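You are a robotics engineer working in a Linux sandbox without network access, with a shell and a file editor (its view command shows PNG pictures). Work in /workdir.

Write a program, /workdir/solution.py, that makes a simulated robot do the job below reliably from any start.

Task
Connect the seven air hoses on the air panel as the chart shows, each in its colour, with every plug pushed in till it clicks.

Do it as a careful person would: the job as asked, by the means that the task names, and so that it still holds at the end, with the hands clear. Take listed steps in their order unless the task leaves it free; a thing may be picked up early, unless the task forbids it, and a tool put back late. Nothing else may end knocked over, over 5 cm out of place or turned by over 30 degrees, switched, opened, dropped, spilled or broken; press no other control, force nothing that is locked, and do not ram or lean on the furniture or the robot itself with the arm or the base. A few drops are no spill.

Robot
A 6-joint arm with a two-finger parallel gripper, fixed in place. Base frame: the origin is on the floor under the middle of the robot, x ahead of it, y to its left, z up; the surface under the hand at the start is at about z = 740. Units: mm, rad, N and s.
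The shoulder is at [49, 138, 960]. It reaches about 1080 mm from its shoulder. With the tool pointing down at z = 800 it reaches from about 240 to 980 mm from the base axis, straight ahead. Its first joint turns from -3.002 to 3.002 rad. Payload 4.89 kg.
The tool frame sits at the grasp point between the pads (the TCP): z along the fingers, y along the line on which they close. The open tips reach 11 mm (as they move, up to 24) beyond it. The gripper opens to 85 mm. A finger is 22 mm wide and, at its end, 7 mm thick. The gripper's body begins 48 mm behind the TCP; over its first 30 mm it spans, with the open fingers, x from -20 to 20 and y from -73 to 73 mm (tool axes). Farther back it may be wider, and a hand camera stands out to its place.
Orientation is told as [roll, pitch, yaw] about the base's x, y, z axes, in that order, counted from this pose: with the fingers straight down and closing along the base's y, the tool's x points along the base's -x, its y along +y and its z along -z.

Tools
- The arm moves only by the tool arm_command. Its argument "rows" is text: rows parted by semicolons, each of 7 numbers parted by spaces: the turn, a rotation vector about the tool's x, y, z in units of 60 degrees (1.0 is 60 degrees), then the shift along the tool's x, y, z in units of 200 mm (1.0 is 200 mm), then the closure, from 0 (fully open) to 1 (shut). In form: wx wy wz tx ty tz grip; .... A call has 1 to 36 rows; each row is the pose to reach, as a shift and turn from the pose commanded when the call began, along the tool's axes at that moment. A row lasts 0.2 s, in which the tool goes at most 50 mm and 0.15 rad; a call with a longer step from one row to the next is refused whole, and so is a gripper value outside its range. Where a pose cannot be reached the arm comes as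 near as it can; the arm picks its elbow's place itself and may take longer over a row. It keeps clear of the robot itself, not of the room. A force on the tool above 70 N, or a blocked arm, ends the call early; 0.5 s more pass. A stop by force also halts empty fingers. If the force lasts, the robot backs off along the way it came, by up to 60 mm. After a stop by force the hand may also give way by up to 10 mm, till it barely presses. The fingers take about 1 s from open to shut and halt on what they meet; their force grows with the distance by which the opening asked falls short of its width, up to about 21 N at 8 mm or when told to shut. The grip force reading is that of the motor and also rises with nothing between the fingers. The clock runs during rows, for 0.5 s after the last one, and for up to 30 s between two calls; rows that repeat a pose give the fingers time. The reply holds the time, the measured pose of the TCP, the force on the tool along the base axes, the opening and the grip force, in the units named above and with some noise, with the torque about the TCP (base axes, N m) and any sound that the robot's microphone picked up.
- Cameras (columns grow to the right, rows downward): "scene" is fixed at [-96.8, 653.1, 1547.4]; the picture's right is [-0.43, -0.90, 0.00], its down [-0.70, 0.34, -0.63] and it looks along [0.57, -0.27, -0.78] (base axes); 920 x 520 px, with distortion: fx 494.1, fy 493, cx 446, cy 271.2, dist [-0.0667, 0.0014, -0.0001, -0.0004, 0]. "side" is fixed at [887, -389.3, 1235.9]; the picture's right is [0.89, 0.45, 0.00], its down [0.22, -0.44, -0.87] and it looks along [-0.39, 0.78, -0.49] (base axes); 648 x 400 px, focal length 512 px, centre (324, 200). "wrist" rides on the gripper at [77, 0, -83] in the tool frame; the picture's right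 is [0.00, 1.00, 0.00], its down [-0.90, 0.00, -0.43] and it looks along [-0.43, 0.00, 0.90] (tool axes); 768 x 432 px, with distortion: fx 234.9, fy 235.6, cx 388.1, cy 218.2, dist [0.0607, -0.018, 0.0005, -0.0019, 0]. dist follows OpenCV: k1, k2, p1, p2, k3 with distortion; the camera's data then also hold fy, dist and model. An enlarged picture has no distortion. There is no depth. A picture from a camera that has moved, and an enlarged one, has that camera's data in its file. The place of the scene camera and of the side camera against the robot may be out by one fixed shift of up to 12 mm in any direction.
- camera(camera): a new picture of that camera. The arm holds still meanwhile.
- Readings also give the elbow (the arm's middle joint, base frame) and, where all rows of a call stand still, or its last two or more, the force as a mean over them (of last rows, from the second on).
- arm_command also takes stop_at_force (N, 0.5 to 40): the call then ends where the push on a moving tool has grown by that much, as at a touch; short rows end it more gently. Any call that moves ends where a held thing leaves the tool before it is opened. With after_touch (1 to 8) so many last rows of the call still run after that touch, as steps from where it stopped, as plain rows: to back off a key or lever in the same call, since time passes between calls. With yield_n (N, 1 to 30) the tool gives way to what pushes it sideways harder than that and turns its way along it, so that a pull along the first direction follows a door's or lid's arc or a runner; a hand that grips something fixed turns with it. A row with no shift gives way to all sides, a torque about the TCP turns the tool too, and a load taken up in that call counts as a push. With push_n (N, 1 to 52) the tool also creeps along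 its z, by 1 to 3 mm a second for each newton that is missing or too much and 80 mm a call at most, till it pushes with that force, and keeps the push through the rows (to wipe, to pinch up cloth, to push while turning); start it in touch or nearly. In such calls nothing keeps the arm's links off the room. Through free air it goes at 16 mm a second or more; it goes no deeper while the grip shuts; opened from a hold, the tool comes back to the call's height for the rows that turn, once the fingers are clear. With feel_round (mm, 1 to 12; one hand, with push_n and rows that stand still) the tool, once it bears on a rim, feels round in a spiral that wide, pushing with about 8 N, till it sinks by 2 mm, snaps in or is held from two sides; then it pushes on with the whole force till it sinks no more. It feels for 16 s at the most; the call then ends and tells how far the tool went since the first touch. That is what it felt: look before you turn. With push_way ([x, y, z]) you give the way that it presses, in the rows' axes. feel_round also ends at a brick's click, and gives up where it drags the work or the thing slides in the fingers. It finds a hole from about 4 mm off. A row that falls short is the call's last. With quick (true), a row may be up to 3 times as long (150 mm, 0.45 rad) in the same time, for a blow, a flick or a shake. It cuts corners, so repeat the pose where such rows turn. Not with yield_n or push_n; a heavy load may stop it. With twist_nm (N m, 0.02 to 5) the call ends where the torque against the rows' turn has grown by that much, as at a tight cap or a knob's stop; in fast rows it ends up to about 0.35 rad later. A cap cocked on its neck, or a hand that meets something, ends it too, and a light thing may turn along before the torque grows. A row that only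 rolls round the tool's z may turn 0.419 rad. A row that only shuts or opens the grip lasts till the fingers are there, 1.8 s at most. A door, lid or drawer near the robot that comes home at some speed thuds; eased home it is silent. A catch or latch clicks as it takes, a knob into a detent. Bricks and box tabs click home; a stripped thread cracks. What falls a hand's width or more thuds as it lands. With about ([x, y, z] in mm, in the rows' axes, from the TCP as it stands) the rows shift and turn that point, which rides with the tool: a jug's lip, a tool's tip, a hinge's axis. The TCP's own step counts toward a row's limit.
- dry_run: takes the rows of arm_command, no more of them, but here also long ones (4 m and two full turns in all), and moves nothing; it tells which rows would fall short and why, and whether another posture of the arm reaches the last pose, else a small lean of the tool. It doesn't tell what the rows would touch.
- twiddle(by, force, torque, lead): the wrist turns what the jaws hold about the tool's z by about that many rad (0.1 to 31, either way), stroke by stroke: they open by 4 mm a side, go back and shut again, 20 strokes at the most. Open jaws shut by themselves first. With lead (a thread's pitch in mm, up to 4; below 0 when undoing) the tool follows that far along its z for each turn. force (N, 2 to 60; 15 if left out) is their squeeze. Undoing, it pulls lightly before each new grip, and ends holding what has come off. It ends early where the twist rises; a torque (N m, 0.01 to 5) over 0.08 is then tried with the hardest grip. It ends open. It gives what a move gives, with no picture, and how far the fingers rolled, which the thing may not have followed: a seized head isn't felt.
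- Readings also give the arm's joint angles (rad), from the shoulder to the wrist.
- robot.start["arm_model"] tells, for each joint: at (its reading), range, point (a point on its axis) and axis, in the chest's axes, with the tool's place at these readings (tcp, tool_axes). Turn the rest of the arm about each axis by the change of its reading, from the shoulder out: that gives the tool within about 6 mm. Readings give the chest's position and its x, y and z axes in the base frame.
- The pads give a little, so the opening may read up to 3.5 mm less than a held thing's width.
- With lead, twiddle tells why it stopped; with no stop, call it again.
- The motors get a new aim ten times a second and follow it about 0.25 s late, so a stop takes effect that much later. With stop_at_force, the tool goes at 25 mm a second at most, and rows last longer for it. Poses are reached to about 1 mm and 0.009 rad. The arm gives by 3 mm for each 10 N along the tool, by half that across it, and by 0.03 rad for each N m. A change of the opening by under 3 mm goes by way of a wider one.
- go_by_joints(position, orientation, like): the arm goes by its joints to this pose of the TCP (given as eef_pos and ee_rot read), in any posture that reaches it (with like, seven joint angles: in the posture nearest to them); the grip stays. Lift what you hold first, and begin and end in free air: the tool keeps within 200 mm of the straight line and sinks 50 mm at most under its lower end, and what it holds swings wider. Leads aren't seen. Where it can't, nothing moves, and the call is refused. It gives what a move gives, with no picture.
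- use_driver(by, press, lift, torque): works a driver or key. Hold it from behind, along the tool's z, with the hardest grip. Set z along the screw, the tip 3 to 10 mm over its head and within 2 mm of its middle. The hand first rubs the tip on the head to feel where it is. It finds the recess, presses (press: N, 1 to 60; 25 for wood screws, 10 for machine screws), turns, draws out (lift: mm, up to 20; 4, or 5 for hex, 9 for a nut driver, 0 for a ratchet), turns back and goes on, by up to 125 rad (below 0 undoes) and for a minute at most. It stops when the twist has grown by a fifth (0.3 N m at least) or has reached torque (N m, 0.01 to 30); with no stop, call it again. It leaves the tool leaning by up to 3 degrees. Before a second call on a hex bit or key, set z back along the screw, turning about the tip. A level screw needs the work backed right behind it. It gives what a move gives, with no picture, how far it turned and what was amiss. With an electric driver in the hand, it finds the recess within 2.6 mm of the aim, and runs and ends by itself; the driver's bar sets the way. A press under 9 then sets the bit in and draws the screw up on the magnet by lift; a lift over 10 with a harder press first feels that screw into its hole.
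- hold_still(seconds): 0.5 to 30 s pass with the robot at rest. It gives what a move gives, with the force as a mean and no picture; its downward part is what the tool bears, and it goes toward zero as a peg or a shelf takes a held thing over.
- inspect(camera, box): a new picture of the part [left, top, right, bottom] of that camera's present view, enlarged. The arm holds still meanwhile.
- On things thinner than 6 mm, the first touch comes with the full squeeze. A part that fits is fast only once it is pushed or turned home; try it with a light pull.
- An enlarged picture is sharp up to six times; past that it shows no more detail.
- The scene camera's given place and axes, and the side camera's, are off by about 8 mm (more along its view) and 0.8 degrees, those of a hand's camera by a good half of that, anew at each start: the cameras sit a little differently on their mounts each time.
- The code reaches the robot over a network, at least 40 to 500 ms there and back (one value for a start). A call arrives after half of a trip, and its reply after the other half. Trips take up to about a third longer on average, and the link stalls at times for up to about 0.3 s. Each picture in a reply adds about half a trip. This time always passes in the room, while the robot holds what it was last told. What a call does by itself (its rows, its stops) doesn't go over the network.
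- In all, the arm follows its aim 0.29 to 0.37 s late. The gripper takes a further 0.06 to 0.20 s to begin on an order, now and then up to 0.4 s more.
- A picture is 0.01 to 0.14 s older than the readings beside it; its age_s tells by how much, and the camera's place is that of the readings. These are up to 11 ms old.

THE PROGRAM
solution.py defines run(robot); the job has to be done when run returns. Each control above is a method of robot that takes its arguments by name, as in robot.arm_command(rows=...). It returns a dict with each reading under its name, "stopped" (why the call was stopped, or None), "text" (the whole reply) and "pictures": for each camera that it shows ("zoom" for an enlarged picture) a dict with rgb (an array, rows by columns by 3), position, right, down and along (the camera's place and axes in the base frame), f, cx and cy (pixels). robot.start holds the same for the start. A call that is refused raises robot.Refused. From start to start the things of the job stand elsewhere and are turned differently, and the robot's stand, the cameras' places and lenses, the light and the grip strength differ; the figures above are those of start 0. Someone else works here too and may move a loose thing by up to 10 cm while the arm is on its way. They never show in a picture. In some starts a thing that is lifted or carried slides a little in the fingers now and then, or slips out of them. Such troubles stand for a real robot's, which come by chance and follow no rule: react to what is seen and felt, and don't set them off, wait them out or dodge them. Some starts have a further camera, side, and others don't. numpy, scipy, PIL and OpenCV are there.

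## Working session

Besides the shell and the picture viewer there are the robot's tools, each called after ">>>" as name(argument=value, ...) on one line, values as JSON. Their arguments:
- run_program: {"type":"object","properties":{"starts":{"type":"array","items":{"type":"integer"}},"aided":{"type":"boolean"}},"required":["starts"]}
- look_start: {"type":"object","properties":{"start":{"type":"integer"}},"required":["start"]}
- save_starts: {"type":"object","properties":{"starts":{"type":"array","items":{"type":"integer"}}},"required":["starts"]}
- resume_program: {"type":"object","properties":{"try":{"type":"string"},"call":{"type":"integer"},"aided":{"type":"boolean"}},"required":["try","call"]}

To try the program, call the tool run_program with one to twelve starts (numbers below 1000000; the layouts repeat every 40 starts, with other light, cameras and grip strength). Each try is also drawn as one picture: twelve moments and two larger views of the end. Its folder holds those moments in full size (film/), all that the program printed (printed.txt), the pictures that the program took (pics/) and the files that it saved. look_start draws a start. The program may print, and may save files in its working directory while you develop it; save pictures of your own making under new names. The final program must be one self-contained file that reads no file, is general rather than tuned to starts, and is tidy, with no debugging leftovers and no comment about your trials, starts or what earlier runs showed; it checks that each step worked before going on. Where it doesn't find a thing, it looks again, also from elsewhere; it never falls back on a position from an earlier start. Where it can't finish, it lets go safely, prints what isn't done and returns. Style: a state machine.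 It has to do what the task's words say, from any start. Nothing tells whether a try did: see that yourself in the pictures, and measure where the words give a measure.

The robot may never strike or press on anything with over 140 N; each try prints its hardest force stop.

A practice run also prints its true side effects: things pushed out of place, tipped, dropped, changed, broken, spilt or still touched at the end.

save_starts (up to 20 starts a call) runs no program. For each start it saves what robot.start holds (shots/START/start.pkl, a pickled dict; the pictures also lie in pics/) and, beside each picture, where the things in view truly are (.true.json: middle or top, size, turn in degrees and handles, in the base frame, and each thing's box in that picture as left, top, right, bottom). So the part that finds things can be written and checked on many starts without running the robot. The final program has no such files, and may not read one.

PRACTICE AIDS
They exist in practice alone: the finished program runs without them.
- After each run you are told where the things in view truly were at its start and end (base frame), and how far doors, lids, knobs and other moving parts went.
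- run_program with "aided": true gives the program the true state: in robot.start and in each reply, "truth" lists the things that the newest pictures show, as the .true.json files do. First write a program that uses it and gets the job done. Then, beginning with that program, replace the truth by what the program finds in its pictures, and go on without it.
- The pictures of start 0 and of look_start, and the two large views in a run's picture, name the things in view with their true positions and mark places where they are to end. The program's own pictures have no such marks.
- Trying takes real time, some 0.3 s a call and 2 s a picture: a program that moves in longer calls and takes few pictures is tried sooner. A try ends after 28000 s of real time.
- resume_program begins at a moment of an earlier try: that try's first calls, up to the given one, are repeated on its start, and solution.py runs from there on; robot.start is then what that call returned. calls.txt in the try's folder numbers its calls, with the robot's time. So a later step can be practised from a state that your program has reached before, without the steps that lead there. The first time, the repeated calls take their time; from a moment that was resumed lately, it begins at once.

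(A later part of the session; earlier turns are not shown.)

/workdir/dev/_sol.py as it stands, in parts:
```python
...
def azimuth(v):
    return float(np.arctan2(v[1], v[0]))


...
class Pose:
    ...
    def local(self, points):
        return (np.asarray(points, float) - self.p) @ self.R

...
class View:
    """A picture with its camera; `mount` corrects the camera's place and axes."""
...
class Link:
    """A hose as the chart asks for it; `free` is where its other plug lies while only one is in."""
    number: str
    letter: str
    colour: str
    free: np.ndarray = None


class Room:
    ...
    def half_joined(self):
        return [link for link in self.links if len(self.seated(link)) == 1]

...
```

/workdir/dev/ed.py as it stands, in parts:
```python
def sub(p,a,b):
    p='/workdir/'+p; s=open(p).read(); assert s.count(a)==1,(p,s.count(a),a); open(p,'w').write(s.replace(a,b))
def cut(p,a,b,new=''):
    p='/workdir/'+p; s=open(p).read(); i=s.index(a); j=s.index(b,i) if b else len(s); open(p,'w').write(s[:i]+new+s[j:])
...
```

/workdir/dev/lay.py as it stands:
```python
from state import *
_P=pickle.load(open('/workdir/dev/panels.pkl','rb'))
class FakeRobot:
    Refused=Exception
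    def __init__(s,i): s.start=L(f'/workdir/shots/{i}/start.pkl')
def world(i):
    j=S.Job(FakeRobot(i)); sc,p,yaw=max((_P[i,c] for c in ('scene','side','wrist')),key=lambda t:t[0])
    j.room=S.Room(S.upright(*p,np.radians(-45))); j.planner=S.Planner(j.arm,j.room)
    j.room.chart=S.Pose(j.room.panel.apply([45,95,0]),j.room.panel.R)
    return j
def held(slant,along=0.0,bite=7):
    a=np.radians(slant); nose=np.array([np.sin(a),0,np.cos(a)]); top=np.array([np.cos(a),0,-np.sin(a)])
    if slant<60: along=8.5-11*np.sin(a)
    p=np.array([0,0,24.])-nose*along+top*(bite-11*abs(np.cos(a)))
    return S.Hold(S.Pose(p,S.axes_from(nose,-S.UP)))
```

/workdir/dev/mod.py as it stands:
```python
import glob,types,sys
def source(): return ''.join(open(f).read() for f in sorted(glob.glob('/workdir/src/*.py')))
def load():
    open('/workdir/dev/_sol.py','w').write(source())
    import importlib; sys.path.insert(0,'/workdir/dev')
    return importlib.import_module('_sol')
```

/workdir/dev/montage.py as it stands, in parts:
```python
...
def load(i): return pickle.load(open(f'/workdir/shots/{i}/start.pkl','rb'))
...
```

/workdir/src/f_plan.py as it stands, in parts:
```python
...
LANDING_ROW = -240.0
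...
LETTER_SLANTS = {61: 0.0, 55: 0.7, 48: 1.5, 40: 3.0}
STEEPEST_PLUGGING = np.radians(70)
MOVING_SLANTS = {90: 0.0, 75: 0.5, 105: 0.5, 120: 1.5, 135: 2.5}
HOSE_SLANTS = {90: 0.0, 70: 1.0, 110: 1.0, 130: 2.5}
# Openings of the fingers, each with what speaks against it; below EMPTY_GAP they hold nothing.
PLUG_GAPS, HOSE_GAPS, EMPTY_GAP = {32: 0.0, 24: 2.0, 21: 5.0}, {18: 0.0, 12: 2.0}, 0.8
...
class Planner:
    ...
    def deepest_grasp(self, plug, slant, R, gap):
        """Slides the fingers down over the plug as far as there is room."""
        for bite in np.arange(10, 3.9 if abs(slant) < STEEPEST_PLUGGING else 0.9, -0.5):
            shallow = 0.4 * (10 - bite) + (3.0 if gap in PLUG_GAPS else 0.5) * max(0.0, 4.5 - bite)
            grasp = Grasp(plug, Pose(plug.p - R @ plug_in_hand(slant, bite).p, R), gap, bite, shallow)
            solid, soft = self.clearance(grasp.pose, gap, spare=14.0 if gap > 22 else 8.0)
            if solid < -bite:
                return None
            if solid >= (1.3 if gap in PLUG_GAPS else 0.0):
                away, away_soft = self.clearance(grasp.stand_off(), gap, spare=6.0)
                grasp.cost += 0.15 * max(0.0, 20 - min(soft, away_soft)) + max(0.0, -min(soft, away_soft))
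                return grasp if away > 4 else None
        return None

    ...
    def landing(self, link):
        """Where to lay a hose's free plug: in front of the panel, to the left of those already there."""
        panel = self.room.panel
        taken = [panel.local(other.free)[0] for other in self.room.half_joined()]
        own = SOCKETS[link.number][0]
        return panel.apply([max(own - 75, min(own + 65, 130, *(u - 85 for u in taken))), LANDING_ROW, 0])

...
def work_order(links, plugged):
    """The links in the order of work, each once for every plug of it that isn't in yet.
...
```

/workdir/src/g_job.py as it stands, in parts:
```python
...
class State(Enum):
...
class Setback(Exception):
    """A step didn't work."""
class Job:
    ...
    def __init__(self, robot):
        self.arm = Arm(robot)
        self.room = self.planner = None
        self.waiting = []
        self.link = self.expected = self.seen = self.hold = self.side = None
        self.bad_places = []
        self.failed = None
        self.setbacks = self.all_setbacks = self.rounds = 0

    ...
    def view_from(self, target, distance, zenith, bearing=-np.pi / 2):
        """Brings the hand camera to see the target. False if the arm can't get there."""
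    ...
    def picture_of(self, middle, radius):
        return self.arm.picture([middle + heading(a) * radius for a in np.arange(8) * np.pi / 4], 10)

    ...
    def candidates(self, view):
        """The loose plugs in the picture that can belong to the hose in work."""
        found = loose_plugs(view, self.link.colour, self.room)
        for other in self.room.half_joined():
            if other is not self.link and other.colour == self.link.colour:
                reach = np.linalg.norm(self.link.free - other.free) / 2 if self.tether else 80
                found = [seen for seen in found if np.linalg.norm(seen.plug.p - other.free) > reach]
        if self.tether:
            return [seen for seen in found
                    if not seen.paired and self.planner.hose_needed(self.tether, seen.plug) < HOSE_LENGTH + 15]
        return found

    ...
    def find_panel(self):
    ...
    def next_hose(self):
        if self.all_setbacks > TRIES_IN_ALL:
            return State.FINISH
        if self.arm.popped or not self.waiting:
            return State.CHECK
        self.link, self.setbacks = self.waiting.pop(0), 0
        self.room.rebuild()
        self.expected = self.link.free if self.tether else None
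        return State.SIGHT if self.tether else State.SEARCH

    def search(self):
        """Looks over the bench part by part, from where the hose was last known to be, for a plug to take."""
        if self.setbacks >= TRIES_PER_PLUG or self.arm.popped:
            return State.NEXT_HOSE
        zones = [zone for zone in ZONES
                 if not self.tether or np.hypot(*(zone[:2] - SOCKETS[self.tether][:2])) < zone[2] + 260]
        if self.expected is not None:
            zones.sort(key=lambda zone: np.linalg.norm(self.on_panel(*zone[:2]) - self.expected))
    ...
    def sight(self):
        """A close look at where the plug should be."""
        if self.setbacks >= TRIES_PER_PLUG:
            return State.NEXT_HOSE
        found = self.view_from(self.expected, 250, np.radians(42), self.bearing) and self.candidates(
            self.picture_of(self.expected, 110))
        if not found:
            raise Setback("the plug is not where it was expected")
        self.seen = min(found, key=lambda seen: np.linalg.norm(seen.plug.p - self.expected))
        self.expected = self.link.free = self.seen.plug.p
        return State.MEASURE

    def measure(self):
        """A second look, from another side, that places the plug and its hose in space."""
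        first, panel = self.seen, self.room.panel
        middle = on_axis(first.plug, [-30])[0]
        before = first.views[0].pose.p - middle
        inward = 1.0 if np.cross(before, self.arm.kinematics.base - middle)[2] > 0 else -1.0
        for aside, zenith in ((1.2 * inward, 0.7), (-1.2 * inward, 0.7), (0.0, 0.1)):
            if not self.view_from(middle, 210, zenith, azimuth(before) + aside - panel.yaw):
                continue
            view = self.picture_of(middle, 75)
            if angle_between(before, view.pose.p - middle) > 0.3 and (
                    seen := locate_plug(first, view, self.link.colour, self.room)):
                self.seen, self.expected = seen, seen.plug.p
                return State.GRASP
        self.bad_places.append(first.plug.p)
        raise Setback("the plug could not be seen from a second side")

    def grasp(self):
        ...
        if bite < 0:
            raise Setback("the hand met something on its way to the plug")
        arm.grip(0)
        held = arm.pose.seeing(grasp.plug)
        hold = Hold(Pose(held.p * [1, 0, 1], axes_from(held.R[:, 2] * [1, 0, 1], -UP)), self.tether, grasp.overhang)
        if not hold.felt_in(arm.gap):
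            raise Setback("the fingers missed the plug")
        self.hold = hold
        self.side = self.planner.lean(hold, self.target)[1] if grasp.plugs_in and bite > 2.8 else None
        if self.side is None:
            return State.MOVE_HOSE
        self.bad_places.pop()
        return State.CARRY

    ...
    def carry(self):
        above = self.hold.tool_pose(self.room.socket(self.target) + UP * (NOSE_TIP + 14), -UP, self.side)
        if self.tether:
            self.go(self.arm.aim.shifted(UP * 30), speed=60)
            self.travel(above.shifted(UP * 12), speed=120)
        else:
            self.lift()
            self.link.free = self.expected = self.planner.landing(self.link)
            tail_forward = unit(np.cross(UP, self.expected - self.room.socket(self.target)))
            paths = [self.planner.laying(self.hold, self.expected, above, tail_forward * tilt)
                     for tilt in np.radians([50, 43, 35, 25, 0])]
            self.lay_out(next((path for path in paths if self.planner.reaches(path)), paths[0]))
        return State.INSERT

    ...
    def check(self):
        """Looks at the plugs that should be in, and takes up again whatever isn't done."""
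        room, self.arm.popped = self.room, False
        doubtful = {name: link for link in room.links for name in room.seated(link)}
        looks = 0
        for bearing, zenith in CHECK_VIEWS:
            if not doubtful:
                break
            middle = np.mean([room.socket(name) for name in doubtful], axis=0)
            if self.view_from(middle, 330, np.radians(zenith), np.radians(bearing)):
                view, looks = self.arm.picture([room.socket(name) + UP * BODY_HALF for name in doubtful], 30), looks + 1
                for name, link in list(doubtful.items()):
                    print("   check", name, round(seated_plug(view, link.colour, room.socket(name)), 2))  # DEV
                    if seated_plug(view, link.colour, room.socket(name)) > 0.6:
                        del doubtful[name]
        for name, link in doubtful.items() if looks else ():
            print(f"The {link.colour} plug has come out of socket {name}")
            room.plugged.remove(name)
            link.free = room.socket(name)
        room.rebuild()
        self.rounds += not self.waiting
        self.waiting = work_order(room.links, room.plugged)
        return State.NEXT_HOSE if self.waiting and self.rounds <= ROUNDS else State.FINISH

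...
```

```bash
cd /workdir; cat src/b_panel.py; cat dev/x_run.py dev/mk.py dev/build.py dev/tr.py
```

```text
# ------------------------------------------------------------------ finding the panel

def panel_pattern(cell, yaw):
    """The panel seen from above: its brightness, its brass, and where the pattern counts."""
    span = np.arange(-250, 250 + cell / 2, cell)
    u, v, _ = np.moveaxis(grid(span, span, 0) @ turn(UP, yaw) + [0, -75, 0], -1, 0)
    light = np.full(u.shape, 0.45, np.float32)
    for u0, u1, v0, v1, _, shade in PANEL_PARTS:
        light[(u > u0) & (u < u1) & (v > v0) & (v < v1)] = shade
    brass = np.zeros(u.shape, np.float32)
    for s in SOCKETS.values():
        brass += np.exp(-((u - s[0]) ** 2 + (v - s[1]) ** 2) / 130)
    area = (np.abs(u) < 205) & (v > -185) & (v < 55)
    return light, brass, area.astype(np.float32)


def correlation(image, pattern, area):
    pattern = (pattern - np.average(pattern, weights=area)) * area
    total = cv2.matchTemplate(image, area, cv2.TM_CCORR)
    spread = cv2.matchTemplate(image * image, area, cv2.TM_CCORR) - total ** 2 / area.sum()
    return (cv2.matchTemplate(image, pattern, cv2.TM_CCORR)
            / np.sqrt((np.maximum(spread, 0) + 1e-4 * area.sum()) * (pattern ** 2).sum()))


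def match_panel(view, middle, reach, yaws, cell):
    """The best place for the panel within `reach` of `middle`, and how well it matches (0 to 1)."""
    span = np.arange(-reach - 250, reach + 250 + cell / 2, cell / 2)
    top = view.sample(view.balanced(), grid(middle[0] + span, middle[1] + span, BENCH_Z + 42))
    brass = np.clip(brassiness(top) - cv2.blur(brassiness(top), (int(40 / cell) * 2 + 1,) * 2), 0, None)
    light, brass = (cv2.GaussianBlur(image.astype(np.float32), (0, 0), 1.5)[::2, ::2].copy()
                    for image in (top.mean(-1) / 255, brass))
    best = (-1.0, None)
    for yaw in yaws:
        want_light, want_brass, area = panel_pattern(cell, yaw)
        score = (correlation(light, want_light, area) + correlation(brass, want_brass, area)) / 2
        row, col = np.unravel_index(score.argmax(), score.shape)
        if score[row, col] > best[0]:
            found = upright(middle[0] - reach + col * cell, middle[1] - reach + row * cell, BENCH_Z, yaw)
            best = (float(score[row, col]), Pose(found.apply([0, 75, 0]), found.R))
    return best


def find_panel(view):
    """Searches all the bench within the arm's reach."""
    _, rough = match_panel(view, np.zeros(2), 1000, np.radians(np.arange(0, 360, 5)), 10)
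    return refind_panel(view, rough, 30, 6)


def refind_panel(view, panel, reach, degrees):
    yaws = panel.yaw + np.radians(np.arange(-degrees, degrees + 0.1, 0.75))
    return match_panel(view, panel.apply([0, -75, 0]), reach, yaws, 2.5)


def measure_socket(view, near, reach):
    """The pixel of the middle of a socket's bore, or None where it isn't seen cleanly."""
    scale = view.pixels_per_mm(near)
    if not view.inside(view.project(near), (RING_RADIUS + 2) * scale):
        return None
    if "brass" not in view.cache:
        view.cache["brass"] = brassiness(view.balanced()).astype(np.float32)
    brass = view.cache["brass"]
    angles = np.linspace(0, 2 * np.pi, 36, endpoint=False)
    ring = np.c_[np.cos(angles), np.sin(angles), 0 * angles]
    span = np.arange(-reach, reach + 0.1, 0.6)
    spots = (near + grid(span, span, 0)).reshape(-1, 1, 3)
    rise = (view.sample(brass, spots + ring[::2] * (BORE_RADIUS + 1.6))
            - view.sample(brass, spots + ring[::2] * (BORE_RADIUS - 1.6)))
    middle = spots[(rise.mean(1) - 0.7 * rise.std(1)).argmax(), 0]
    radii = np.linspace(BORE_RADIUS - 2, BORE_RADIUS + 2, 33)
    for _ in range(3):
        profile = view.sample(brass, middle + ring[:, None] * radii[:, None])
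        slope = np.clip(np.diff(profile, axis=1), 0, None) ** 2
        edge = (slope * (radii[1:] + radii[:-1]) / 2).sum(1) / (slope.sum(1) + 1e-12)
        terms = np.c_[ring[:, :2], np.ones(len(ring))]
        fit = np.linalg.lstsq(terms, edge, rcond=None)[0]
        middle = middle + [fit[0], fit[1], 0]
    contrast = profile[:, -4:].mean(1) - profile[:, :4].mean(1)
    clean = (np.std(terms @ fit - edge) < 0.2 and abs(fit[2] - BORE_RADIUS) < 0.6
             and contrast.min() > 0.08)
    return view.project(middle) if clean else None


def fit_panel(sightings, panel, mount):
    """The panel's pose and the hand camera's mounting error that explain the sockets seen.

    `sightings` lists (view, socket name, pixel). Also returns each sighting's error in mm.
    """
    views = list({id(view): view for view, _, _ in sightings}.values())
    groups = [[i for i, s in enumerate(sightings) if s[0] is view] for view in views]
    sockets = np.array([SOCKETS[name] for _, name, _ in sightings])
    pixels = np.array([pixel for _, _, pixel in sightings])
    scale = np.array([view.pixels_per_mm(panel.apply(SOCKETS[name])) for view, name, _ in sightings])

    def errors(x):
        places, error = upright(*x[:4]).apply(sockets), np.zeros_like(pixels)
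        for view, members in zip(views, groups):
            view.remount(x[4:])
            error[members] = (view.project(places[members]) - pixels[members]) / scale[members, None]
        return error

    def misfit(x):
        return np.r_[errors(x).ravel(), x[4:7] / 60, x[7:] * 10, (x[2] - BENCH_Z) / 100]

    x = least_squares(misfit, np.r_[panel.p, panel.yaw, mount], loss="soft_l1", f_scale=0.2,
                      x_scale=[1, 1, 1, 0.005, 1, 1, 1, 0.005, 0.005, 0.005]).x
    return upright(*x[:4]), x[4:], np.linalg.norm(errors(x), axis=1)


import io as _io, os as _os, traceback as _tb
class _P(_pk.Pickler):
    def persistent_id(s,o):
        if isinstance(o,type) and globals().get(o.__name__) is o and o.__module__==Pose.__module__: return ('cls',o.__name__)
        if isinstance(o,_Rec): return ('robot',)
        if isinstance(o,np.ndarray) and o.size>100000: return ('zeros',o.shape,o.dtype.str)
        if isinstance(o,State): return ('state',o.name)
class _U(_pk.Unpickler):
    def persistent_load(s,i): return globals()[i[1]] if i[0]=='cls' else s.robot if i[0]=='robot' else np.zeros(i[1],i[2]) if i[0]=='zeros' else State[i[1]]
def _watch(job,tag,uv=(0,-80),size=330):
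    r=job.arm.robot
    for cam in OPT.get('cams',('side','scene')):
        if cam not in job.arm.first_views: continue
        v=job.arm.first_views[cam]; c=job.room.panel.apply([*uv,90]); px=v.project(c); h=size*v.pixels_per_mm(c); hy=h*v.size[1]/v.size[0]
        box=[int(max(0,px[0]-h)),int(max(0,px[1]-hy)),int(min(v.size[0],px[0]+h)),int(min(v.size[1],px[1]+hy))]
        try: cv2.imwrite(f'w{r.n:03d}_{tag}_{cam}.jpg',r.inspect(camera=cam,box=box)['pictures']['zoom']['rgb'][:,:,::-1])
        except Exception as e: print('watch',e)
def _pl(job,plug): return '(%.1f %.1f %.1f) yaw %.0f pitch %.0f'%(*job.room.panel.local(plug.p),np.degrees(wrap(azimuth(plug.R[:,2])-job.room.panel.yaw)),-np.degrees(np.arcsin(plug.R[2,2])))
def run(robot):
    import sys
    out=sys.stdout; sys.stdout=open('log.txt','w',buffering=1)
    np.set_printoptions(suppress=True,precision=2,linewidth=160)
    robot=_Rec(robot)
    if OPT.get('resume'):
        u=_U(open(OPT['resume'],'rb')); u.robot=robot; job,state,robot.n=u.load()
        fresh=Job(type('R',(),{'start':_pk.load(open('/workdir/shots/0/start.pkl','rb'))})); [o.__dict__.setdefault(k,v) for o,f in ((job,fresh),(job.arm,fresh.arm)) for k,v in f.__dict__.items()]
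    else: job,state=Job(robot),State.FIND_PANEL
    _os.makedirs('st',exist_ok=True)
    for name in ('locate_plug','confirm_plug'):
        def wrapped(*a,_f=globals()[name]):
            s=_f(*a); print('   located',s and (_pl(job,s.plug),round(s.match,2))); return s
        globals()[name]=wrapped
    steps=0; trouble=0; forced=set()
    if OPT.get('inject'):
        rng=np.random.default_rng(int(abs(robot.start['eef_pos'][0]*10+robot.start['wrist_force'][0]*1000))+OPT['inject']); pick=lambda s,n: list(rng.choice(list(s),n,replace=False))
        drops=pick('1234567',2)+pick('ABCDEFG',2); jams=pick('1234567',1)+pick('ABCDEFG',1); pops=pick('ABCDEF',1); unplug=pick('75',1); print('   inject',drops,jams,pops,unplug)
        carry,insert,release,move=Job.carry,Job.insert,Job.release,Arm.move; kept={}
        def carry2(s):
            if s.target in drops:
                drops.remove(s.target); left=[int(rng.integers(1,2) if s.tether else rng.integers(0,3))]
                def move2(a,*poses,**kw):
                    left[0]-=1
                    if left[0]>=0: return move(a,*poses,**kw)
                    path=a.trace([a.aim,*poses],20,0.1); k=max(2,int(len(path)*rng.uniform(0.2,1))); Arm.move=move; a.move(*path[1:k],**kw); a.grip(40); a.grip(0)
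                    print('   DROPPED',s.target,s.room.panel.local(a.pose.p).round()); return False
                Arm.move=move2
            try: return carry(s)
            finally: Arm.move=move
        def insert2(s):
            if s.target in jams: jams.remove(s.target); raise Setback('staged jam')
            return insert(s)
        def release2(s):
            a=s.arm; t=s.target; kept[t]=a.aim
            if t in pops:
                pops.remove(t); a.move(a.aim.shifted(UP*45),speed=40); a.move(a.aim.shifted(s.room.panel.R@[rng.uniform(-30,30),rng.uniform(-40,0),0])); print('   POPPED',t,a.popped)
            nxt=release(s)
            if t in LETTERS and s.link.number in unplug and not a.popped:
                unplug.clear(); p=kept[s.link.number].shifted(UP*3); s.travel(p.shifted(-p.R[:,2]*45),gap=24); a.move(p,speed=40); a.grip(0); a.move(p.shifted(UP*45),speed=40)
                a.move(a.aim.shifted(s.room.panel.R@[rng.uniform(-50,-10),rng.uniform(-30,10),0])); s.open_hand(30); print('   UNPLUGGED',s.link.number,a.popped)
            return nxt
        Job.carry,Job.insert,Job.release=carry2,insert2,release2
    if OPT.get('hose'):
        plain=job.best_grasp
        def best_grasp(seen):
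            if job.target in OPT['hose'] and job.target not in forced:
                forced.add(job.target); g=job.planner.hose_grasp(seen,job.link.colour); print('   forced',bool(g),len(trace_hose(seen,job.link.colour)))
                if g: return g
            return plain(seen)
        Job.best_grasp=lambda s,seen: best_grasp(seen)
    try:
        if 'exp' in globals(): exp(job); state=State.DONE
        while state is not State.DONE:
            print(f'[{robot.n}] t={job.arm.reply["clock"]:.0f} real={_t.time()-robot.t0:.0f} {state.name} {job.link and job.link.number+job.link.letter}',
                  _pl(job,job.seen.plug)+' m%.2f'%job.seen.match if state is State.GRASP else ('held %s slant %.0f gap %.1f'%(job.hold.plug.p,np.degrees(np.arccos(job.hold.plug.R[2,2])),job.arm.gap) if job.hold else ''))
            if state.name in OPT.get('watch',()) and job.room: _watch(job,state.name)
            for v in job.arm.first_views.values(): v.cache.clear()
            if state.name in ('NEXT_HOSE','SIGHT','CARRY','INSERT','RECOVER','MOVE_HOSE','FINISH','CHECK','SEARCH'):
                with open(f'st/{robot.n:03d}_{state.name}.pkl','wb') as f: _P(f).dump((job,state,robot.n))
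            if state.name in ('CARRY','INSERT') and OPT.get('inhand'): job.arm.picture(job.arm.pose.apply(job.hold.plug.p),32)
            if state is State.NEXT_HOSE and len(job.room.plugged)>=OPT.get('plugs',99): break
            steps+=1
            if steps>OPT.get('steps',999): break
            state=job.step(state)
            if state is State.NEXT_HOSE and job.link and job.tether and job.link.free is not None: print('   free',job.room.panel.local(job.link.free).round())
            trouble+=state is State.RECOVER
            if trouble>OPT.get('trouble',3) or _t.time()-robot.t0>OPT.get('real',1500):
                print('dev stop'); OPT['steps']=0
    except Exception: print(_tb.format_exc()); print(_tb.format_exc()[-400:],file=out)
    sys.stdout=out
    print('plugged',''.join(sorted(job.room.plugged)),'clock',job.arm.reply['clock'],'real %.0f'%(_t.time()-robot.t0))
import sys; sys.path.insert(0,'/workdir/dev'); import mod
opt=eval('dict(%s)'%(sys.argv[1] if len(sys.argv)>1 else ''))
src=mod.source(); i=src.find('\ndef run(robot):')
s=(src[:i] if i>0 else src)+open('/workdir/dev/hook.py').read()+'\nOPT=%r\n'%opt+open('/workdir/dev/x_run.py').read()
for f in sys.argv[2:]: s+=open(f).read()
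open('/workdir/solution.py','w').write(s); compile(s,'solution.py','exec')
import sys; sys.path.insert(0,'/workdir/dev'); import mod
s=mod.source()
for f in sys.argv[1:]: s+=open(f).read()
open('/workdir/solution.py','w').write(s)
compile(s,'solution.py','exec')
# trouble lines of runs, each with the state line before it
import sys,re,glob
for pat in sys.argv[1:]:
  for d in sorted(glob.glob(f'/workdir/runs/{pat}*')):
    out=[]; st=''; pokes=[]; last=None; loc=''
    for l in open(d+'/log.txt'):
        l=l.rstrip()
        if l.startswith('['):
            if 'RECOVER' not in l: st=re.sub(r't=\d+ real=\d+ |held \[.*\] ','',l); loc=''
            if 'INSERT' in l: pokes.append(0); last=None
        elif l.startswith('   press'):
            h=float(l.split()[1]); pokes[-1]+= last is None or h>last; last=h
        elif l.startswith('   located'): loc=' >'+l[10:].replace("'",'')
        elif not l.startswith('   '): out.append(f'  {st[:62]}{loc} :: {l.split(": ",1)[-1][:44]}')
    print(d.split('/')[-1],'pokes',''.join(str(min(p,9)) for p in pokes)); print(*out[:int(__import__('os').environ.get('N',12))],sep='\n') if out else 0
```

```bash
cd /workdir; ls runs | tail -30; cat > /tmp/bites.py <<'EOF'
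import glob,re
rows=[]
for d in sorted(glob.glob('/workdir/runs/02[1-3]*')):
    L=[l.rstrip() for l in open(d+'/log.txt')]
    for i,l in enumerate(L):
        if l.startswith('   grasp gap'):
            m=re.match(r'   grasp gap (\S+) bite (\S+) crowding (\S+) overhang (\S+) cost (\S+) (\S+)',l)
            if not m: continue
            if float(m[4])>0: continue
            j=i+1; real=None
            if L[j].startswith('   bite'): real=float(L[j].split()[1]); j+=1
            k=i
            while not L[k].startswith('['): k-=1
            pl=re.search(r'\((.*?)\) yaw (\S+) pitch (\S+)',L[k])
            seq=[]; gaps=[]; sl=None
            while j<len(L) and len(seq)<4:
                if L[j].startswith('['):
                    s=L[j].split()[3]; seq.append(s); g=re.search(r'slant (\d+) gap (\S+)',L[j])
                    if g: gaps.append(g[2]); sl=g[1]
                    if s in('RELEASE','RECOVER','SIGHT'): break
                elif 'DROPPED' in L[j] or 'staged' in L[j]: seq.append('staged')
                j+=1
            rows.append((float(m[2]),real,m[1],sl,pl[3],m[6],seq[-2:],gaps,d.split('/')[-1],L[k].split()[0]))
rows.sort(key=lambda r:r[0])
for r in rows:
    if r[0]<5.6 or 'RECOVER' in r[6]: print(*r)
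from collections import Counter
print(Counter(r[0] for r in rows))
EOF
python3 /tmp/bites.py
```

```text
012_start35
013_start35
014_start0
014_start35
015_start0
016_start0
017_start35
018_start0
018_start35
019_start49
019_start56
019_start64
019_start69
020_start64
021_start104
021_start41
021_start43
021_start45
021_start62
021_start63
021_start68
021_start77
022_start104
022_start41
022_start62
022_start77
023_start43
023_start45
023_start63
023_start68
1.5 1.4 32 90 -0 False ['MOVE_HOSE', 'RECOVER'] ['11.9', '0.1'] 022_start62 [279]
2.0 2.3 21 90 -1 False ['MOVE_HOSE', 'SIGHT'] ['14.9'] 022_start104 [457]
3.0 2.6 32 90 4 False ['MOVE_HOSE', 'RECOVER'] ['12.3', '0.1'] 022_start62 [258]
4.0 4.0 32 61 -0 True ['INSERT', 'RELEASE'] ['15.9', '15.9', '15.9'] 022_start62 [67]
4.0 4.4 32 61 14 True ['INSERT', 'RELEASE'] ['13.8', '13.8', '13.8'] 022_start62 [186]
4.0 3.6 32 61 12 True ['INSERT', 'RELEASE'] ['15.4', '15.4', '14.9'] 022_start77 [184]
4.0 3.6 32 61 17 True ['CARRY', 'RECOVER'] ['15.0', '0.0'] 023_start43 [373]
4.0 3.6 32 61 18 True ['INSERT', 'RECOVER'] ['16.3', '16.3', '0.0'] 023_start43 [435]
4.0 3.9 32 61 4 True ['INSERT', 'RELEASE'] ['16.0', '15.6', '14.5'] 023_start43 [554]
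4.0 3.9 32 61 10 True ['INSERT', 'RELEASE'] ['14.3', '14.3', '14.3'] 023_start43 [608]
4.0 4.1 32 45 -11 True ['INSERT', 'RECOVER'] ['15.8', '14.9', '0.0'] 023_start45 [90]
4.0 3.9 32 61 19 True ['INSERT', 'RECOVER'] ['15.5', '15.2', '14.5'] 023_start45 [571]
4.0 4.2 32 61 18 True ['staged', 'RECOVER'] ['13.7', '0.0'] 023_start68 [364]
4.5 4.1 32 61 9 True ['INSERT', 'RELEASE'] ['14.3', '14.3', '14.3'] 022_start41 [185]
4.5 5.1 32 61 2 True ['INSERT', 'RELEASE'] ['15.7', '15.7', '15.7'] 022_start41 [540]
4.5 4.3 32 61 9 True ['staged', 'RECOVER'] ['14.2', '0.0'] 023_start63 [587]
4.5 5.3 24 61 31 True ['staged', 'RECOVER'] ['14.1', '0.0'] 023_start63 [640]
5.0 4.5 32 61 16 True ['staged', 'RECOVER'] ['14.4', '14.4', '14.4'] 023_start63 [480]
5.0 4.2 32 55 2 True ['INSERT', 'RELEASE'] ['16.1', '15.5', '15.5'] 023_start63 [563]
5.5 6.2 24 90 0 False ['MOVE_HOSE', 'SIGHT'] ['16.0'] 022_start104 [22]
5.5 5.4 32 61 16 True ['INSERT', 'RELEASE'] ['15.8', '15.8', '15.8'] 022_start77 [478]
5.5 5.2 32 55 28 True ['INSERT', 'RELEASE'] ['14.2', '14.2', '14.2'] 023_start43 [887]
5.5 5.5 32 61 16 True ['INSERT', 'RELEASE'] ['15.6', '15.6', '15.6'] 023_start63 [49]
6.0 6.6 32 45 0 True ['staged', 'RECOVER'] ['16.2', '16.2', '16.2'] 023_start43 [22]
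6.0 6.5 32 45 1 True ['staged', 'RECOVER'] ['16.0', '0.0'] 023_start43 [295]
6.0 5.1 32 45 4 True ['staged', 'RECOVER'] ['15.9', '3.6'] 023_start45 [215]
6.0 5.7 32 45 -0 True ['staged', 'RECOVER'] ['15.4', '15.4', '15.4'] 023_start45 [241]
6.0 6.1 32 45 0 True ['staged', 'RECOVER'] ['16.0', '0.0'] 023_start45 [372]
6.0 6.5 32 45 -1 True ['staged', 'RECOVER'] ['16.0', '0.0'] 023_start63 [106]
6.0 5.9 32 45 1 True ['staged', 'RECOVER'] ['16.0', '0.0'] 023_start63 [315]
6.0 6.6 32 45 -0 True ['staged', 'RECOVER'] ['14.0', '14.0', '14.0'] 023_start63 [426]
6.0 6.2 32 45 -1 True ['staged', 'RECOVER'] ['15.9', '15.9', '15.9'] 023_start68 [22]
6.0 5.9 32 45 -0 True ['staged', 'RECOVER'] ['16.1', '0.1'] 023_start68 [161]
6.0 5.8 32 45 2 True ['staged', 'RECOVER'] ['15.9', '0.0'] 023_start68 [293]
6.0 5.6 32 45 -1 True ['INSERT', 'RECOVER'] ['16.0', '15.5', '15.5'] 023_start68 [904]
6.5 6.1 32 None 36 True ['RECOVER'] [] 023_start43 [869]
6.5 6.7 24 45 16 True ['INSERT', 'RECOVER'] ['15.4', '14.0', '14.0'] 023_start68 [655]
7.0 7.0 32 45 -12 True ['INSERT', 'RECOVER'] ['15.9', '15.9', '15.9'] 023_start68 [833]
7.5 7.9 24 61 9 True ['staged', 'RECOVER'] ['16.3', '16.3', '16.3'] 023_start68 [594]
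8.0 8.3 32 61 4 True ['staged', 'RECOVER'] ['15.7', '0.1'] 023_start43 [935]
8.5 9.8 32 45 7 True ['staged', 'RECOVER'] ['16.0', '0.2'] 023_start43 [737]
8.5 8.2 32 49 7 True ['CARRY', 'RECOVER'] ['15.9', '0.1'] 023_start68 [514]
9.0 9.3 32 40 19 True ['INSERT', 'RECOVER'] ['15.0', '14.2', '13.9'] 023_start43 [478]
10.0 10.4 32 None 24 True ['RECOVER'] [] 023_start43 [460]
10.0 10.2 32 61 14 True ['staged', 'RECOVER'] ['16.1', '0.1'] 023_start43 [846]
10.0 9.8 32 61 17 True ['staged', 'RECOVER'] ['16.1', '16.1', '16.1'] 023_start43 [958]
10.0 9.6 32 61 24 True ['staged', 'RECOVER'] ['14.4', '14.2', '14.2'] 023_start45 [323]
10.0 10.3 32 45 15 True ['CARRY', 'RECOVER'] ['16.0', '0.3'] 023_start68 [534]
Counter({6.0: 85, 10.0: 31, 4.0: 10, 7.5: 8, 8.5: 8, 8.0: 5, 4.5: 4, 5.5: 4, 6.5: 3, 7.0: 3, 5.0: 2, 9.0: 2, 1.5: 1, 2.0: 1, 3.0: 1, 9.5: 1})
```

```bash
cd /workdir; cp -r src /tmp/src_G4; python3 dev/tr.py 021 022 | cut -c1-170; cat dev/ed.py; cat dev/reh.py | head -80; ls shots | wc -l
```

```text
021_start104 pokes 11111111111111
  [413] GRASP 1D (-123.8 -223.8 12.4) yaw -123 pitch 12 m1.00 > ((-124.0 -219.9 9.5) yaw -124 pitch 13, 0.96) :: the hand met something on its way to the plu
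  [437] GRASP 1D (-123.8 -223.7 12.2) yaw -123 pitch 11 m1.00 > ((-124.1 -219.7 9.3) yaw -124 pitch 12, 0.95) :: the hand met something on its way to the plu
  [451] GRASP 1D (-124.7 -218.5 7.0) yaw -114 pitch 0 m1.00 > ((-123.9 -220.2 9.6) yaw -124 pitch 13, 1.0) :: the hand met something on its way to the plu
  [477] GRASP 1D (-125.3 -222.1 11.6) yaw -124 pitch 12 m1.00 > ((-123.6 -219.8 9.5) yaw -124 pitch 13, 0.91) :: the hand met something on its way to the plu
  [501] GRASP 1D (-126.1 -220.5 7.0) yaw -113 pitch -0 m0.94 > ((-123.7 -220.1 9.5) yaw -124 pitch 13, 0.85) :: the hand met something on its way to the plu
  [525] GRASP 1D (-122.5 -218.7 7.1) yaw -129 pitch 0 m0.94 > ((-123.9 -219.9 9.1) yaw -124 pitch 11, 0.88) :: the hand met something on its way to the plu
021_start41 pokes 1
  [46] GRASP 7G (206.4 -212.8 10.9) yaw -84 pitch 7 m0.88 > ((207.5 -209.6 7.9) yaw -84 pitch 5, 0.84) :: the fingers missed the plug
  [57] SEARCH 7G :: no red plug was found that the hand can take
  [74] GRASP 7G (208.5 -157.6 7.0) yaw -87 pitch -0 m0.92 :: the hand can't get at the plug
  [78] SEARCH 7G :: no red plug was found that the hand can take
  [90] SEARCH 7G :: no red plug was found that the hand can take
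  [102] SEARCH 7G :: no red plug was found that the hand can take
  [114] SEARCH 7G :: no red plug was found that the hand can take
  [126] SEARCH 7G :: no red plug was found that the hand can take
  [126] SEARCH 7G :: dev stop
021_start43 pokes 11111111111111
021_start45 pokes 11111111111111
021_start62 pokes 111911
  [112] INSERT 5F slant 45 gap 16.1 :: the plug didn't find the socket
  [165] MOVE_HOSE 5F slant 45 gap 16.1 :: there is no place to lay the plug down
  [215] SIGHT 5F :: the plug is not where it was expected
  [222] SIGHT 5F :: the plug is not where it was expected
  [234] GRASP 5F (84.5 -232.5 10.6) yaw -110 pitch 26 m0.71 > ((83.3 -232.8 11.4) yaw -106 pitch 18, 0.55) :: the fingers missed the plug
  [248] SIGHT 5F :: the plug is not where it was expected
  [260] GRASP 5F (87.9 -238.4 7.1) yaw -87 pitch 0 m0.66 > ((89.3 -239.9 11.2) yaw -100 pitch 17, 0.78) :: the hand met something on its way to the plu
  [314] GRASP 6E (129.5 -224.3 10.1) yaw -98 pitch 12 m0.96 > ((128.8 -223.2 11.6) yaw -98 pitch 19, 0.64) :: the hand met something on its way to the plu
  [314] GRASP 6E (129.5 -224.3 10.1) yaw -98 pitch 12 m0.96 > ((128.8 -223.2 11.6) yaw -98 pitch 19, 0.64) :: dev stop
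021_start63 pokes 11111111111111
  [369] GRASP 1D (-150.8 -212.7 7.1) yaw -122 pitch 0 m1.00 > None :: the plug is no longer where it was seen
  [390] GRASP 1D (-150.9 -212.5 7.1) yaw -122 pitch 0 m0.98 > None :: the plug is no longer where it was seen
  [411] GRASP 1D (-153.0 -213.9 7.0) yaw -117 pitch 0 m1.00 > None :: the plug is no longer where it was seen
  [463] CARRY 2C slant 61 gap 14.3 :: the arm was stopped on its way
  [474] GRASP 2C (-85.3 -138.6 16.9) yaw -144 pitch -0 m1.00 > None :: the plug is no longer where it was seen
  [485] GRASP 2C (-88.1 -140.4 17.0) yaw -141 pitch 0 m0.90 > None :: the plug is no longer where it was seen
  [506] GRASP 2C (-82.8 -139.1 17.0) yaw -148 pitch -0 m0.98 > None :: the plug is no longer where it was seen
021_start68 pokes 11112111112111
  [125] GRASP 5F (34.9 -210.3 7.0) yaw -115 pitch 0 m0.92 > None :: the plug is no longer where it was seen
  [134] SIGHT 5F :: the plug is not where it was expected
021_start77 pokes 9111122111119211
  [32] INSERT 7G slant 45 gap 13.9 :: the plug didn't find the socket
  [419] INSERT 4B slant 61 gap 14.6 :: the plug didn't find the socket
022_start104 pokes 11211111112111
022_start41 pokes 11111111111111
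022_start62 pokes 11111211111111
  [266] MOVE_HOSE 4B slant 90 gap 12.3 :: the fingers have lost their hold
  [286] MOVE_HOSE 4B slant 90 gap 11.9 :: the fingers have lost their hold
022_start77 pokes 11111111111111
def sub(p,a,b):
    p='/workdir/'+p; s=open(p).read(); assert s.count(a)==1,(p,s.count(a),a); open(p,'w').write(s.replace(a,b))
def cut(p,a,b,new=''):
    p='/workdir/'+p; s=open(p).read(); i=s.index(a); j=s.index(b,i) if b else len(s); open(p,'w').write(s[:i]+new+s[j:])
A,B,C,D,E,F,G=['src/'+n+'.py' for n in ('a_geom','b_panel','c_arm','d_plugs','e_room','f_plan','g_job')]
"""offline kinematic rehearsal: reh.py first last [seed] [wild]"""
from lay import *
import time,io,contextlib
UP=S.UP
CH=pickle.load(open('/workdir/dev/charts.pkl','rb'))
TRUE=pickle.load(open('/workdir/dev/plugs_true.pkl','rb'))
class World:
    class Refused(Exception): pass
    n=0
    def __init__(s,i,seed,wild):
        s.start=L(f'/workdir/shots/{i}/start.pkl'); s.rng=rng=np.random.default_rng(seed*100+i); s.job=j=S.Job(s); w=world(i)
        j.room=w.room; j.planner=S.Planner(j.arm,j.room); P=s.P=j.room.panel
        j.room.chart=S.Pose(P.apply([*CH[i][0],0]),P.R@S.turn(UP,CH[i][1]))
        s.aim=j.arm.aim; s.gap=85.; s.t=0; s.held=None; s.notes=[]; s.plugs=[]; s.seated={}
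        for c,u,v,yaw in (('yellow',-295,-238,0),('red',-295,-150,0),('blue',-275,-65,0),('yellow',-250,105,0),('blue',280,-215,180),('yellow',290,-115,180),('blue',290,-15,180)):
            m=np.array([u+rng.uniform(-20,20),v+rng.uniform(-8,8),7]); a=np.radians(yaw+rng.uniform(-15,15))
            if wild and rng.random()<0.3:
                m2=m+S.heading(rng.uniform(0,7))*100
                if m2[1]>-235 and abs(m2[0])>250: m=m2; a+=rng.uniform(-wild,wild)
            pair=[dict(c=c,pose=S.plug_pose(P.apply(m+S.heading(a+np.pi/2)*22*k),P.R@S.heading(a))) for k in (-1,1)]
            true=sorted([t for t in TRUE[i] if t[0]==c and np.linalg.norm(P.local(t[1])-[u,v,7])<(190 if v>-20 else 110) and (P.local(t[1])[1]>-100)==(v>-100) or t[0]==c and c=='yellow' and u>0 and P.local(t[1])[0]>0],key=lambda t:t[1][1])
            if len(true)==2:
                shift=S.heading(rng.uniform(0,7))*rng.uniform(50,100)*(wild and rng.random()<0.2); l=P.local(true[0][1]+shift)
                if l[1]<-235 or abs(l[0])<245: shift=0
                pair=[dict(c=c,pose=S.plug_pose(t[1]+shift,t[2])) for t in true]
            pair[0]['o'],pair[1]['o']=pair[1],pair[0]; s.plugs+=pair
    def arm_command(s,rows,**kw):
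        base=s.aim; j=s.job; text=''; prev=base
        for row in rows.split(';'):
            r=np.array(row.split(),float); p=S.Pose(base.apply(r[3:6]*200),base.R@S.turn(r[:3],np.pi/3))
            if np.linalg.norm(p.p-prev.p)>50.01 or S.turn_between(p,prev)>0.1501: raise s.Refused('step')
            prev=p; s.t+=0.2; c=j.planner.clearance(p,s.gap,spare=0)[0]
            if c<-3: s.notes.append((s.state,'reach' if c<-500 else 'hit'))
        s.aim=p; s.t+=1; want=85*(1-r[6])
        if want<5 and not s.held:
            tip=p.apply([0,0,22]); near=min(s.plugs,key=lambda q:np.linalg.norm(q['pose'].p-tip))
            if np.linalg.norm(near['pose'].p-tip)<12: s.held=near; s.inhand=p.seeing(near['pose']); s.z0=p.p[2]; s.zmax=0
        if s.held:
            h=s.held; h['pose']=p.carrying(s.inhand); tip=h['pose'].apply([0,0,25]); s.zmax=max(s.zmax,p.p[2]-s.z0)
            for n in S.SOCKETS:
                d=tip-j.room.socket(n)
                if np.hypot(*d[:2])<2 and d[2]<-10 and 'in' not in h: text='heard: snap'; h['in']=n
            if want>20:
                s.held=None; o=h['o']
                if 'in' not in h: h['pose']=S.plug_pose(np.r_[h['pose'].p[:2],j.room.surface(h['pose'].p)[0]+7],S.level(h['pose'].R[:,2]))
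                if 'in' not in o:
                    if 'in' in h: o['pose']=S.plug_pose(j.link.free+P_(s,[s.rng.uniform(-25,15),s.rng.uniform(0,20),10]),s.P.R@(S.heading(np.radians(s.rng.uniform(-125,-90)))-UP*s.rng.uniform(0,0.4)))
                    else: o['pose']=S.plug_pose(h['pose'].p-h['pose'].R[:,2]*300,-h['pose'].R[:,2])
        s.gap=16. if s.held else want
        return dict(eef_pos=p.p,ee_rot=Rot.from_matrix(p.R@S.TOOL_DOWN).as_euler('xyz'),finger_gap=s.gap,wrist_force=[0,0,0],text=text,stopped=None,clock=s.t)
def P_(s,v): return s.P.R@np.array(v,float)
def rehearse(i,seed,wild,verbose=False):
    w=World(i,seed,wild); j=w.job
    def picture(points=None,margin=0):
        v=j.arm.camera_view(j.arm.pose); v.cache={c:np.zeros((432,768),np.float32) for c in S.COLOURS+('clutter',)}; v.box=None if points is None else (np.reshape(points,(-1,3)),margin); return v
    def loose(view,colour,room):
        pts,m=view.box; c=pts.mean(0); r=np.linalg.norm(pts-c,axis=1).max()+m
        return [S.Sighting(q['pose'],[view],1.0,'in' not in q['o']) for q in w.plugs if q['c']==colour and 'in' not in q and np.linalg.norm(q['pose'].p-c)<1.3*r and view.inside(view.project(q['pose'].p),10)]
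    j.arm.picture=picture; S.loose_plugs=loose; S.locate_plug=S.confirm_plug=lambda first,view,colour,room: S.Sighting(first.plug,[*first.views,view],1.0); S.trace_hose=lambda seen,colour: np.array([np.r_[p[:2],max(p[2]-2,j.room.surface(p)[0]+3)] for p in S.on_axis(seen.plug,-26-6*np.arange(15))])
    S.seated_plug=lambda view,colour,socket: 1.0
    j.room.links=[S.Link(*t) for t in (('1','D','blue'),('2','C','yellow'),('3','A','blue'),('4','B','yellow'),('5','F','yellow'),('6','E','blue'),('7','G','red'))]
    j.waiting=S.work_order(j.room.links,set()); state=S.State.NEXT_HOSE; out=io.StringIO(); t=time.time(); moves=0; w.state='view'; n=0
    j.view_from(w.P.apply([50,200,110]),430,0.78)
    with contextlib.redirect_stdout(out):
        while state is not S.State.DONE and n<200:
            w.state=f'{state.name}{j.link and j.link.number}'; moves+=state is S.State.MOVE_HOSE; n+=1
            if verbose: print(w.state,w.P.local(j.arm.aim.p).round())
            new=j.step(state)
            if new is S.State.RECOVER: print('  ^',w.state,w.P.local(j.arm.aim.p).round())
            state=new
    lines=[l for l in out.getvalue().splitlines() if not l.startswith('   ')]
    print(i,w.P.local([49,138,0])[:2].round(),len(j.room.plugged),'t%.0f cpu%.0f moves%d'%(w.t,time.time()-t,moves),sorted(set(w.notes)),*(lines if verbose else [l[:48] for l in lines[:6]]),sep='\n' if verbose else ' ',flush=True)
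    return w
if __name__=='__main__':
    a=[float(x) for x in sys.argv[1:]]+[0,0]
    for i in range(int(a[0]),int(a[1])): rehearse(i,int(a[2]),a[3],a[1]-a[0]==1)
40
```

```bash
cd /workdir; dev/py - <<'EOF'
from ed import *
import re
# 1: firm bites only for plugging
sub(F,'''        for bite in np.arange(10, 3.9 if abs(slant) < STEEPEST_PLUGGING else 0.9, -0.5):
''','''        for bite in np.arange(10, FIRM_BITE - 0.1 if abs(slant) < STEEPEST_PLUGGING else 0.9, -0.5):
''')
sub(F,'''STEEPEST_PLUGGING = np.radians(70)
''','''STEEPEST_PLUGGING = np.radians(70)
# The least that the fingers must reach past a plug's axis to push it home.
FIRM_BITE = 5.0
''')
sub(G,'if grasp.plugs_in and bite > 2.8 else None','if grasp.plugs_in and bite > FIRM_BITE - 1.2 else None')
# 2: one place per hose
s=open('/workdir/'+G).read()
s=s.replace('self.link = self.expected = self.seen','self.link = self.seen')
s=s.replace('''        self.expected = self.link.free if self.tether else None
''','')
s=s.replace('self.expected = self.link.free = ','self.link.free = ').replace('self.link.free = self.expected = ','self.link.free = ')
s=s.replace('self.expected','self.link.free')
open('/workdir/'+G,'w').write(s)
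sub(E,'`free` is where its other plug lies while only one is in.','`free` is where a loose plug of it was last known to lie.')
sub(G,'''        self.waiting = work_order(room.links, room.plugged)
        return State.NEXT_HOSE if''','''        self.waiting = sorted(work_order(room.links, room.plugged), key=lambda link: link not in doubtful.values())
        return State.NEXT_HOSE if''')
# 3
sub(F,'''        taken = [panel.local(other.free)[0] for other in self.room.half_joined()]
''','''        places = [panel.local(other.free) for other in self.room.half_joined()]
        taken = [u for u, v, _ in places if v < LANDING_ROW + 90]
''')
# 4
cut(G,'''        found = self.view_from(self.link.free, 250''','''    def measure''','''        expected = self.link.free
        for zenith in (0.73, 0.2):
            if self.view_from(expected, 250, zenith, self.bearing) and (
                    found := self.candidates(self.picture_of(expected, 110))):
                self.seen = min(found, key=lambda seen: np.linalg.norm(seen.plug.p - expected))
                self.link.free = self.seen.plug.p
                return State.MEASURE
        raise Setback("the plug is not where it was expected")

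''')
sub(G,'''        for aside, zenith in ((1.2 * inward, 0.7), (-1.2 * inward, 0.7), (0.0, 0.1)):
            if not self.view_from(middle, 210, zenith, azimuth(before) + aside - panel.yaw):''','''        for aside, zenith in ((1.2, 0.7), (-1.2, 0.7), (0.0, 0.1), (1.7, 0.35), (-1.7, 0.35)):
            if not self.view_from(middle, 210, zenith, azimuth(before) + aside * inward - panel.yaw):''')
EOF
grep -n "link.free" src/g_job.py; grep -n "expected" dev/x_run.py dev/reh.py
dev/py - <<'EOF'
from state import *
import glob,pickle,time
import numpy as np
res=[]
for i in range(0,40,3):
    st=pickle.load(open(f'/workdir/shots/{i}/start.pkl','rb'))
    t=time.time()
    r={n:S.find_panel(S.View(p)) for n,p in st['pictures'].items()}
    best=max(r.values(),key=lambda f:f[0])[1]
    print(i,{n:(round(s,2),int(np.linalg.norm(p.p-best.p))) for n,(s,p) in r.items()},'%.0fs'%(time.time()-t))
EOF
```

```text
151:                reach = np.linalg.norm(self.link.free - other.free) / 2 if self.tether else 80
163:            return cost / 4 + np.linalg.norm(place - self.link.free) / 10
229:        if self.link.free is not None:
230:            zones.sort(key=lambda zone: np.linalg.norm(self.on_panel(*zone[:2]) - self.link.free))
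242:        self.link.free = np.array(min(options)[1:])
249:        expected = self.link.free
254:                self.link.free = self.seen.plug.p
270:                self.seen, self.link.free = seen, seen.plug.p
331:        self.link.free = place
354:                options.append((cost + np.linalg.norm(place - self.link.free) / 10, k, place, path))
373:            self.link.free = self.planner.landing(self.link)
374:            tail_forward = unit(np.cross(UP, self.link.free - self.room.socket(self.target)))
375:            paths = [self.planner.laying(self.hold, self.link.free, above, tail_forward * tilt)
455:            link.free = room.socket(name)
471:            self.link.free = self.on_panel(*self.room.panel.local(arm.pose.apply(self.hold.plug.p))[:2])
490:        self.link.free = plug.p
0 {'scene': (0.76, 0), 'wrist': (0.62, 12), 'side': (0.73, 10)} 1s
3 {'scene': (0.7, 0), 'wrist': (0.68, 29), 'side': (0.58, 27)} 1s
6 {'scene': (0.71, 0), 'wrist': (0.67, 4), 'side': (0.66, 38)} 1s
9 {'scene': (0.75, 0), 'wrist': (0.69, 9), 'side': (0.62, 15)} 1s
12 {'scene': (0.74, 0), 'wrist': (0.47, 17), 'side': (0.73, 27)} 1s
15 {'scene': (0.74, 0), 'wrist': (0.42, 5), 'side': (0.55, 40)} 1s
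18 {'scene': (0.73, 0), 'wrist': (0.62, 31), 'side': (0.53, 5)} 1s
21 {'scene': (0.75, 0), 'wrist': (0.68, 12), 'side': (0.58, 30)} 1s
24 {'scene': (0.76, 0), 'wrist': (0.67, 32), 'side': (0.58, 38)} 1s
27 {'scene': (0.55, 65), 'wrist': (0.58, 20), 'side': (0.62, 0)} 1s
30 {'scene': (0.74, 0), 'wrist': (0.39, 31), 'side': (0.49, 31)} 1s
33 {'scene': (0.75, 0), 'wrist': (0.61, 15), 'side': (0.64, 32)} 1s
36 {'scene': (0.74, 0), 'wrist': (0.46, 13), 'side': (0.68, 7)} 1s
39 {'scene': (0.75, 0), 'wrist': (0.72, 9), 'side': (0.65, 12)} 1s
```

```bash
cd /workdir; cat dev/state.py dev/hook.py; sed -n 1,30p dev/detset.py; ls runs/023_start43 runs/023_start43/pics | head -20; du -sh runs; df -h /workdir | tail -1
```

```text
import sys,pickle; sys.path.insert(0,'/workdir/dev')
from lib import *
import mod; S=mod.load()
class U(pickle.Unpickler):
    def persistent_load(s,i): return getattr(S,i[1]) if i[0]=='cls' else None if i[0]=='robot' else np.zeros(i[1],i[2]) if i[0]=='zeros' else S.State[i[1]]
def job(run,name): return U(open(glob.glob(f'/workdir/runs/{run}/st/{name}*.pkl')[0],'rb')).load()[0]
def pose(r): return S.Pose(np.array(r['eef_pos']),Rot.from_euler('xyz',r['ee_rot']).as_matrix()@S.TOOL_DOWN)

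# ---- dev only
import pickle as _pk, time as _t
class _Rec:
    def __init__(s,robot): s._r=robot; s.start=robot.start; s.Refused=robot.Refused; s.n=0; s.f=open('replies.pkl','wb'); _pk.dump(('start',{},s._slim(robot.start)),s.f); s.t0=_t.time()
    def _slim(s,r):
        r=dict(r)
        if r.get('pictures'): r['pictures']={k:{**p,'rgb':cv2.imencode('.jpg',p['rgb'],[cv2.IMWRITE_JPEG_QUALITY,96,cv2.IMWRITE_JPEG_SAMPLING_FACTOR,cv2.IMWRITE_JPEG_SAMPLING_FACTOR_444])[1]} for k,p in r['pictures'].items()}
        return r
    def __getattr__(s,name):
        def call(**kw):
            r=getattr(s._r,name)(**kw); s.n+=1; _pk.dump((name,kw,s._slim(r)),s.f); s.f.flush(); return r
        return call
"""recorded search / sight pictures with the room as it was"""
from state import *
import os,re
def pl(room,plug): return '(%.0f %.0f %.0f y%.0f p%.0f)'%(*room.panel.local(plug.p),np.degrees(S.wrap(S.azimuth(plug.R[:,2])-room.panel.yaw)),-np.degrees(np.arcsin(plug.R[2,2])))
def views(run):
    R=replies(run); marks=[(int(m[1]),m[2]) for l in open(f'/workdir/runs/{run}/log.txt') if (m:=re.match(r'\[(\d+)\] \S+ \S+ (\w+)',l))]
    st=sorted(os.listdir(f'/workdir/runs/{run}/st'))
    for (n,state),(n2,_) in zip(marks,marks[1:]):
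        if state not in('SEARCH','SIGHT','MEASURE','GRASP'): continue
        j=job(run,[f for f in st if int(f[:3])<=n][-1][:-4]); j.arm.popped=False
        for i in range(n+1,n2+1):
            name,kw,r=R[i]
            if name=='inspect' and kw['camera']=='wrist':
                j.arm.take(next(R[k][2] for k in range(i,0,-1) if R[k][0]=='arm_command'))
                yield i,state,j,j.arm.hand_view(r['pictures']['zoom'])
runs/023_start43:
calls.txt
film
film.png
log.txt
pics
printed.txt
replies.pkl
solution.py
st
w033_RECOVER_side.jpg
w034_RECOVER_scene.jpg
w1000_CHECK_side.jpg
w1001_CHECK_scene.jpg
w1007_FINISH_side.jpg
w1008_FINISH_scene.jpg
w100_CHECK_side.jpg
w101_CHECK_scene.jpg
w170_RECOVER_side.jpg
w171_RECOVER_scene.jpg
2.0G	runs
/dev/vda        252G  3.6G   78G   5% /
```

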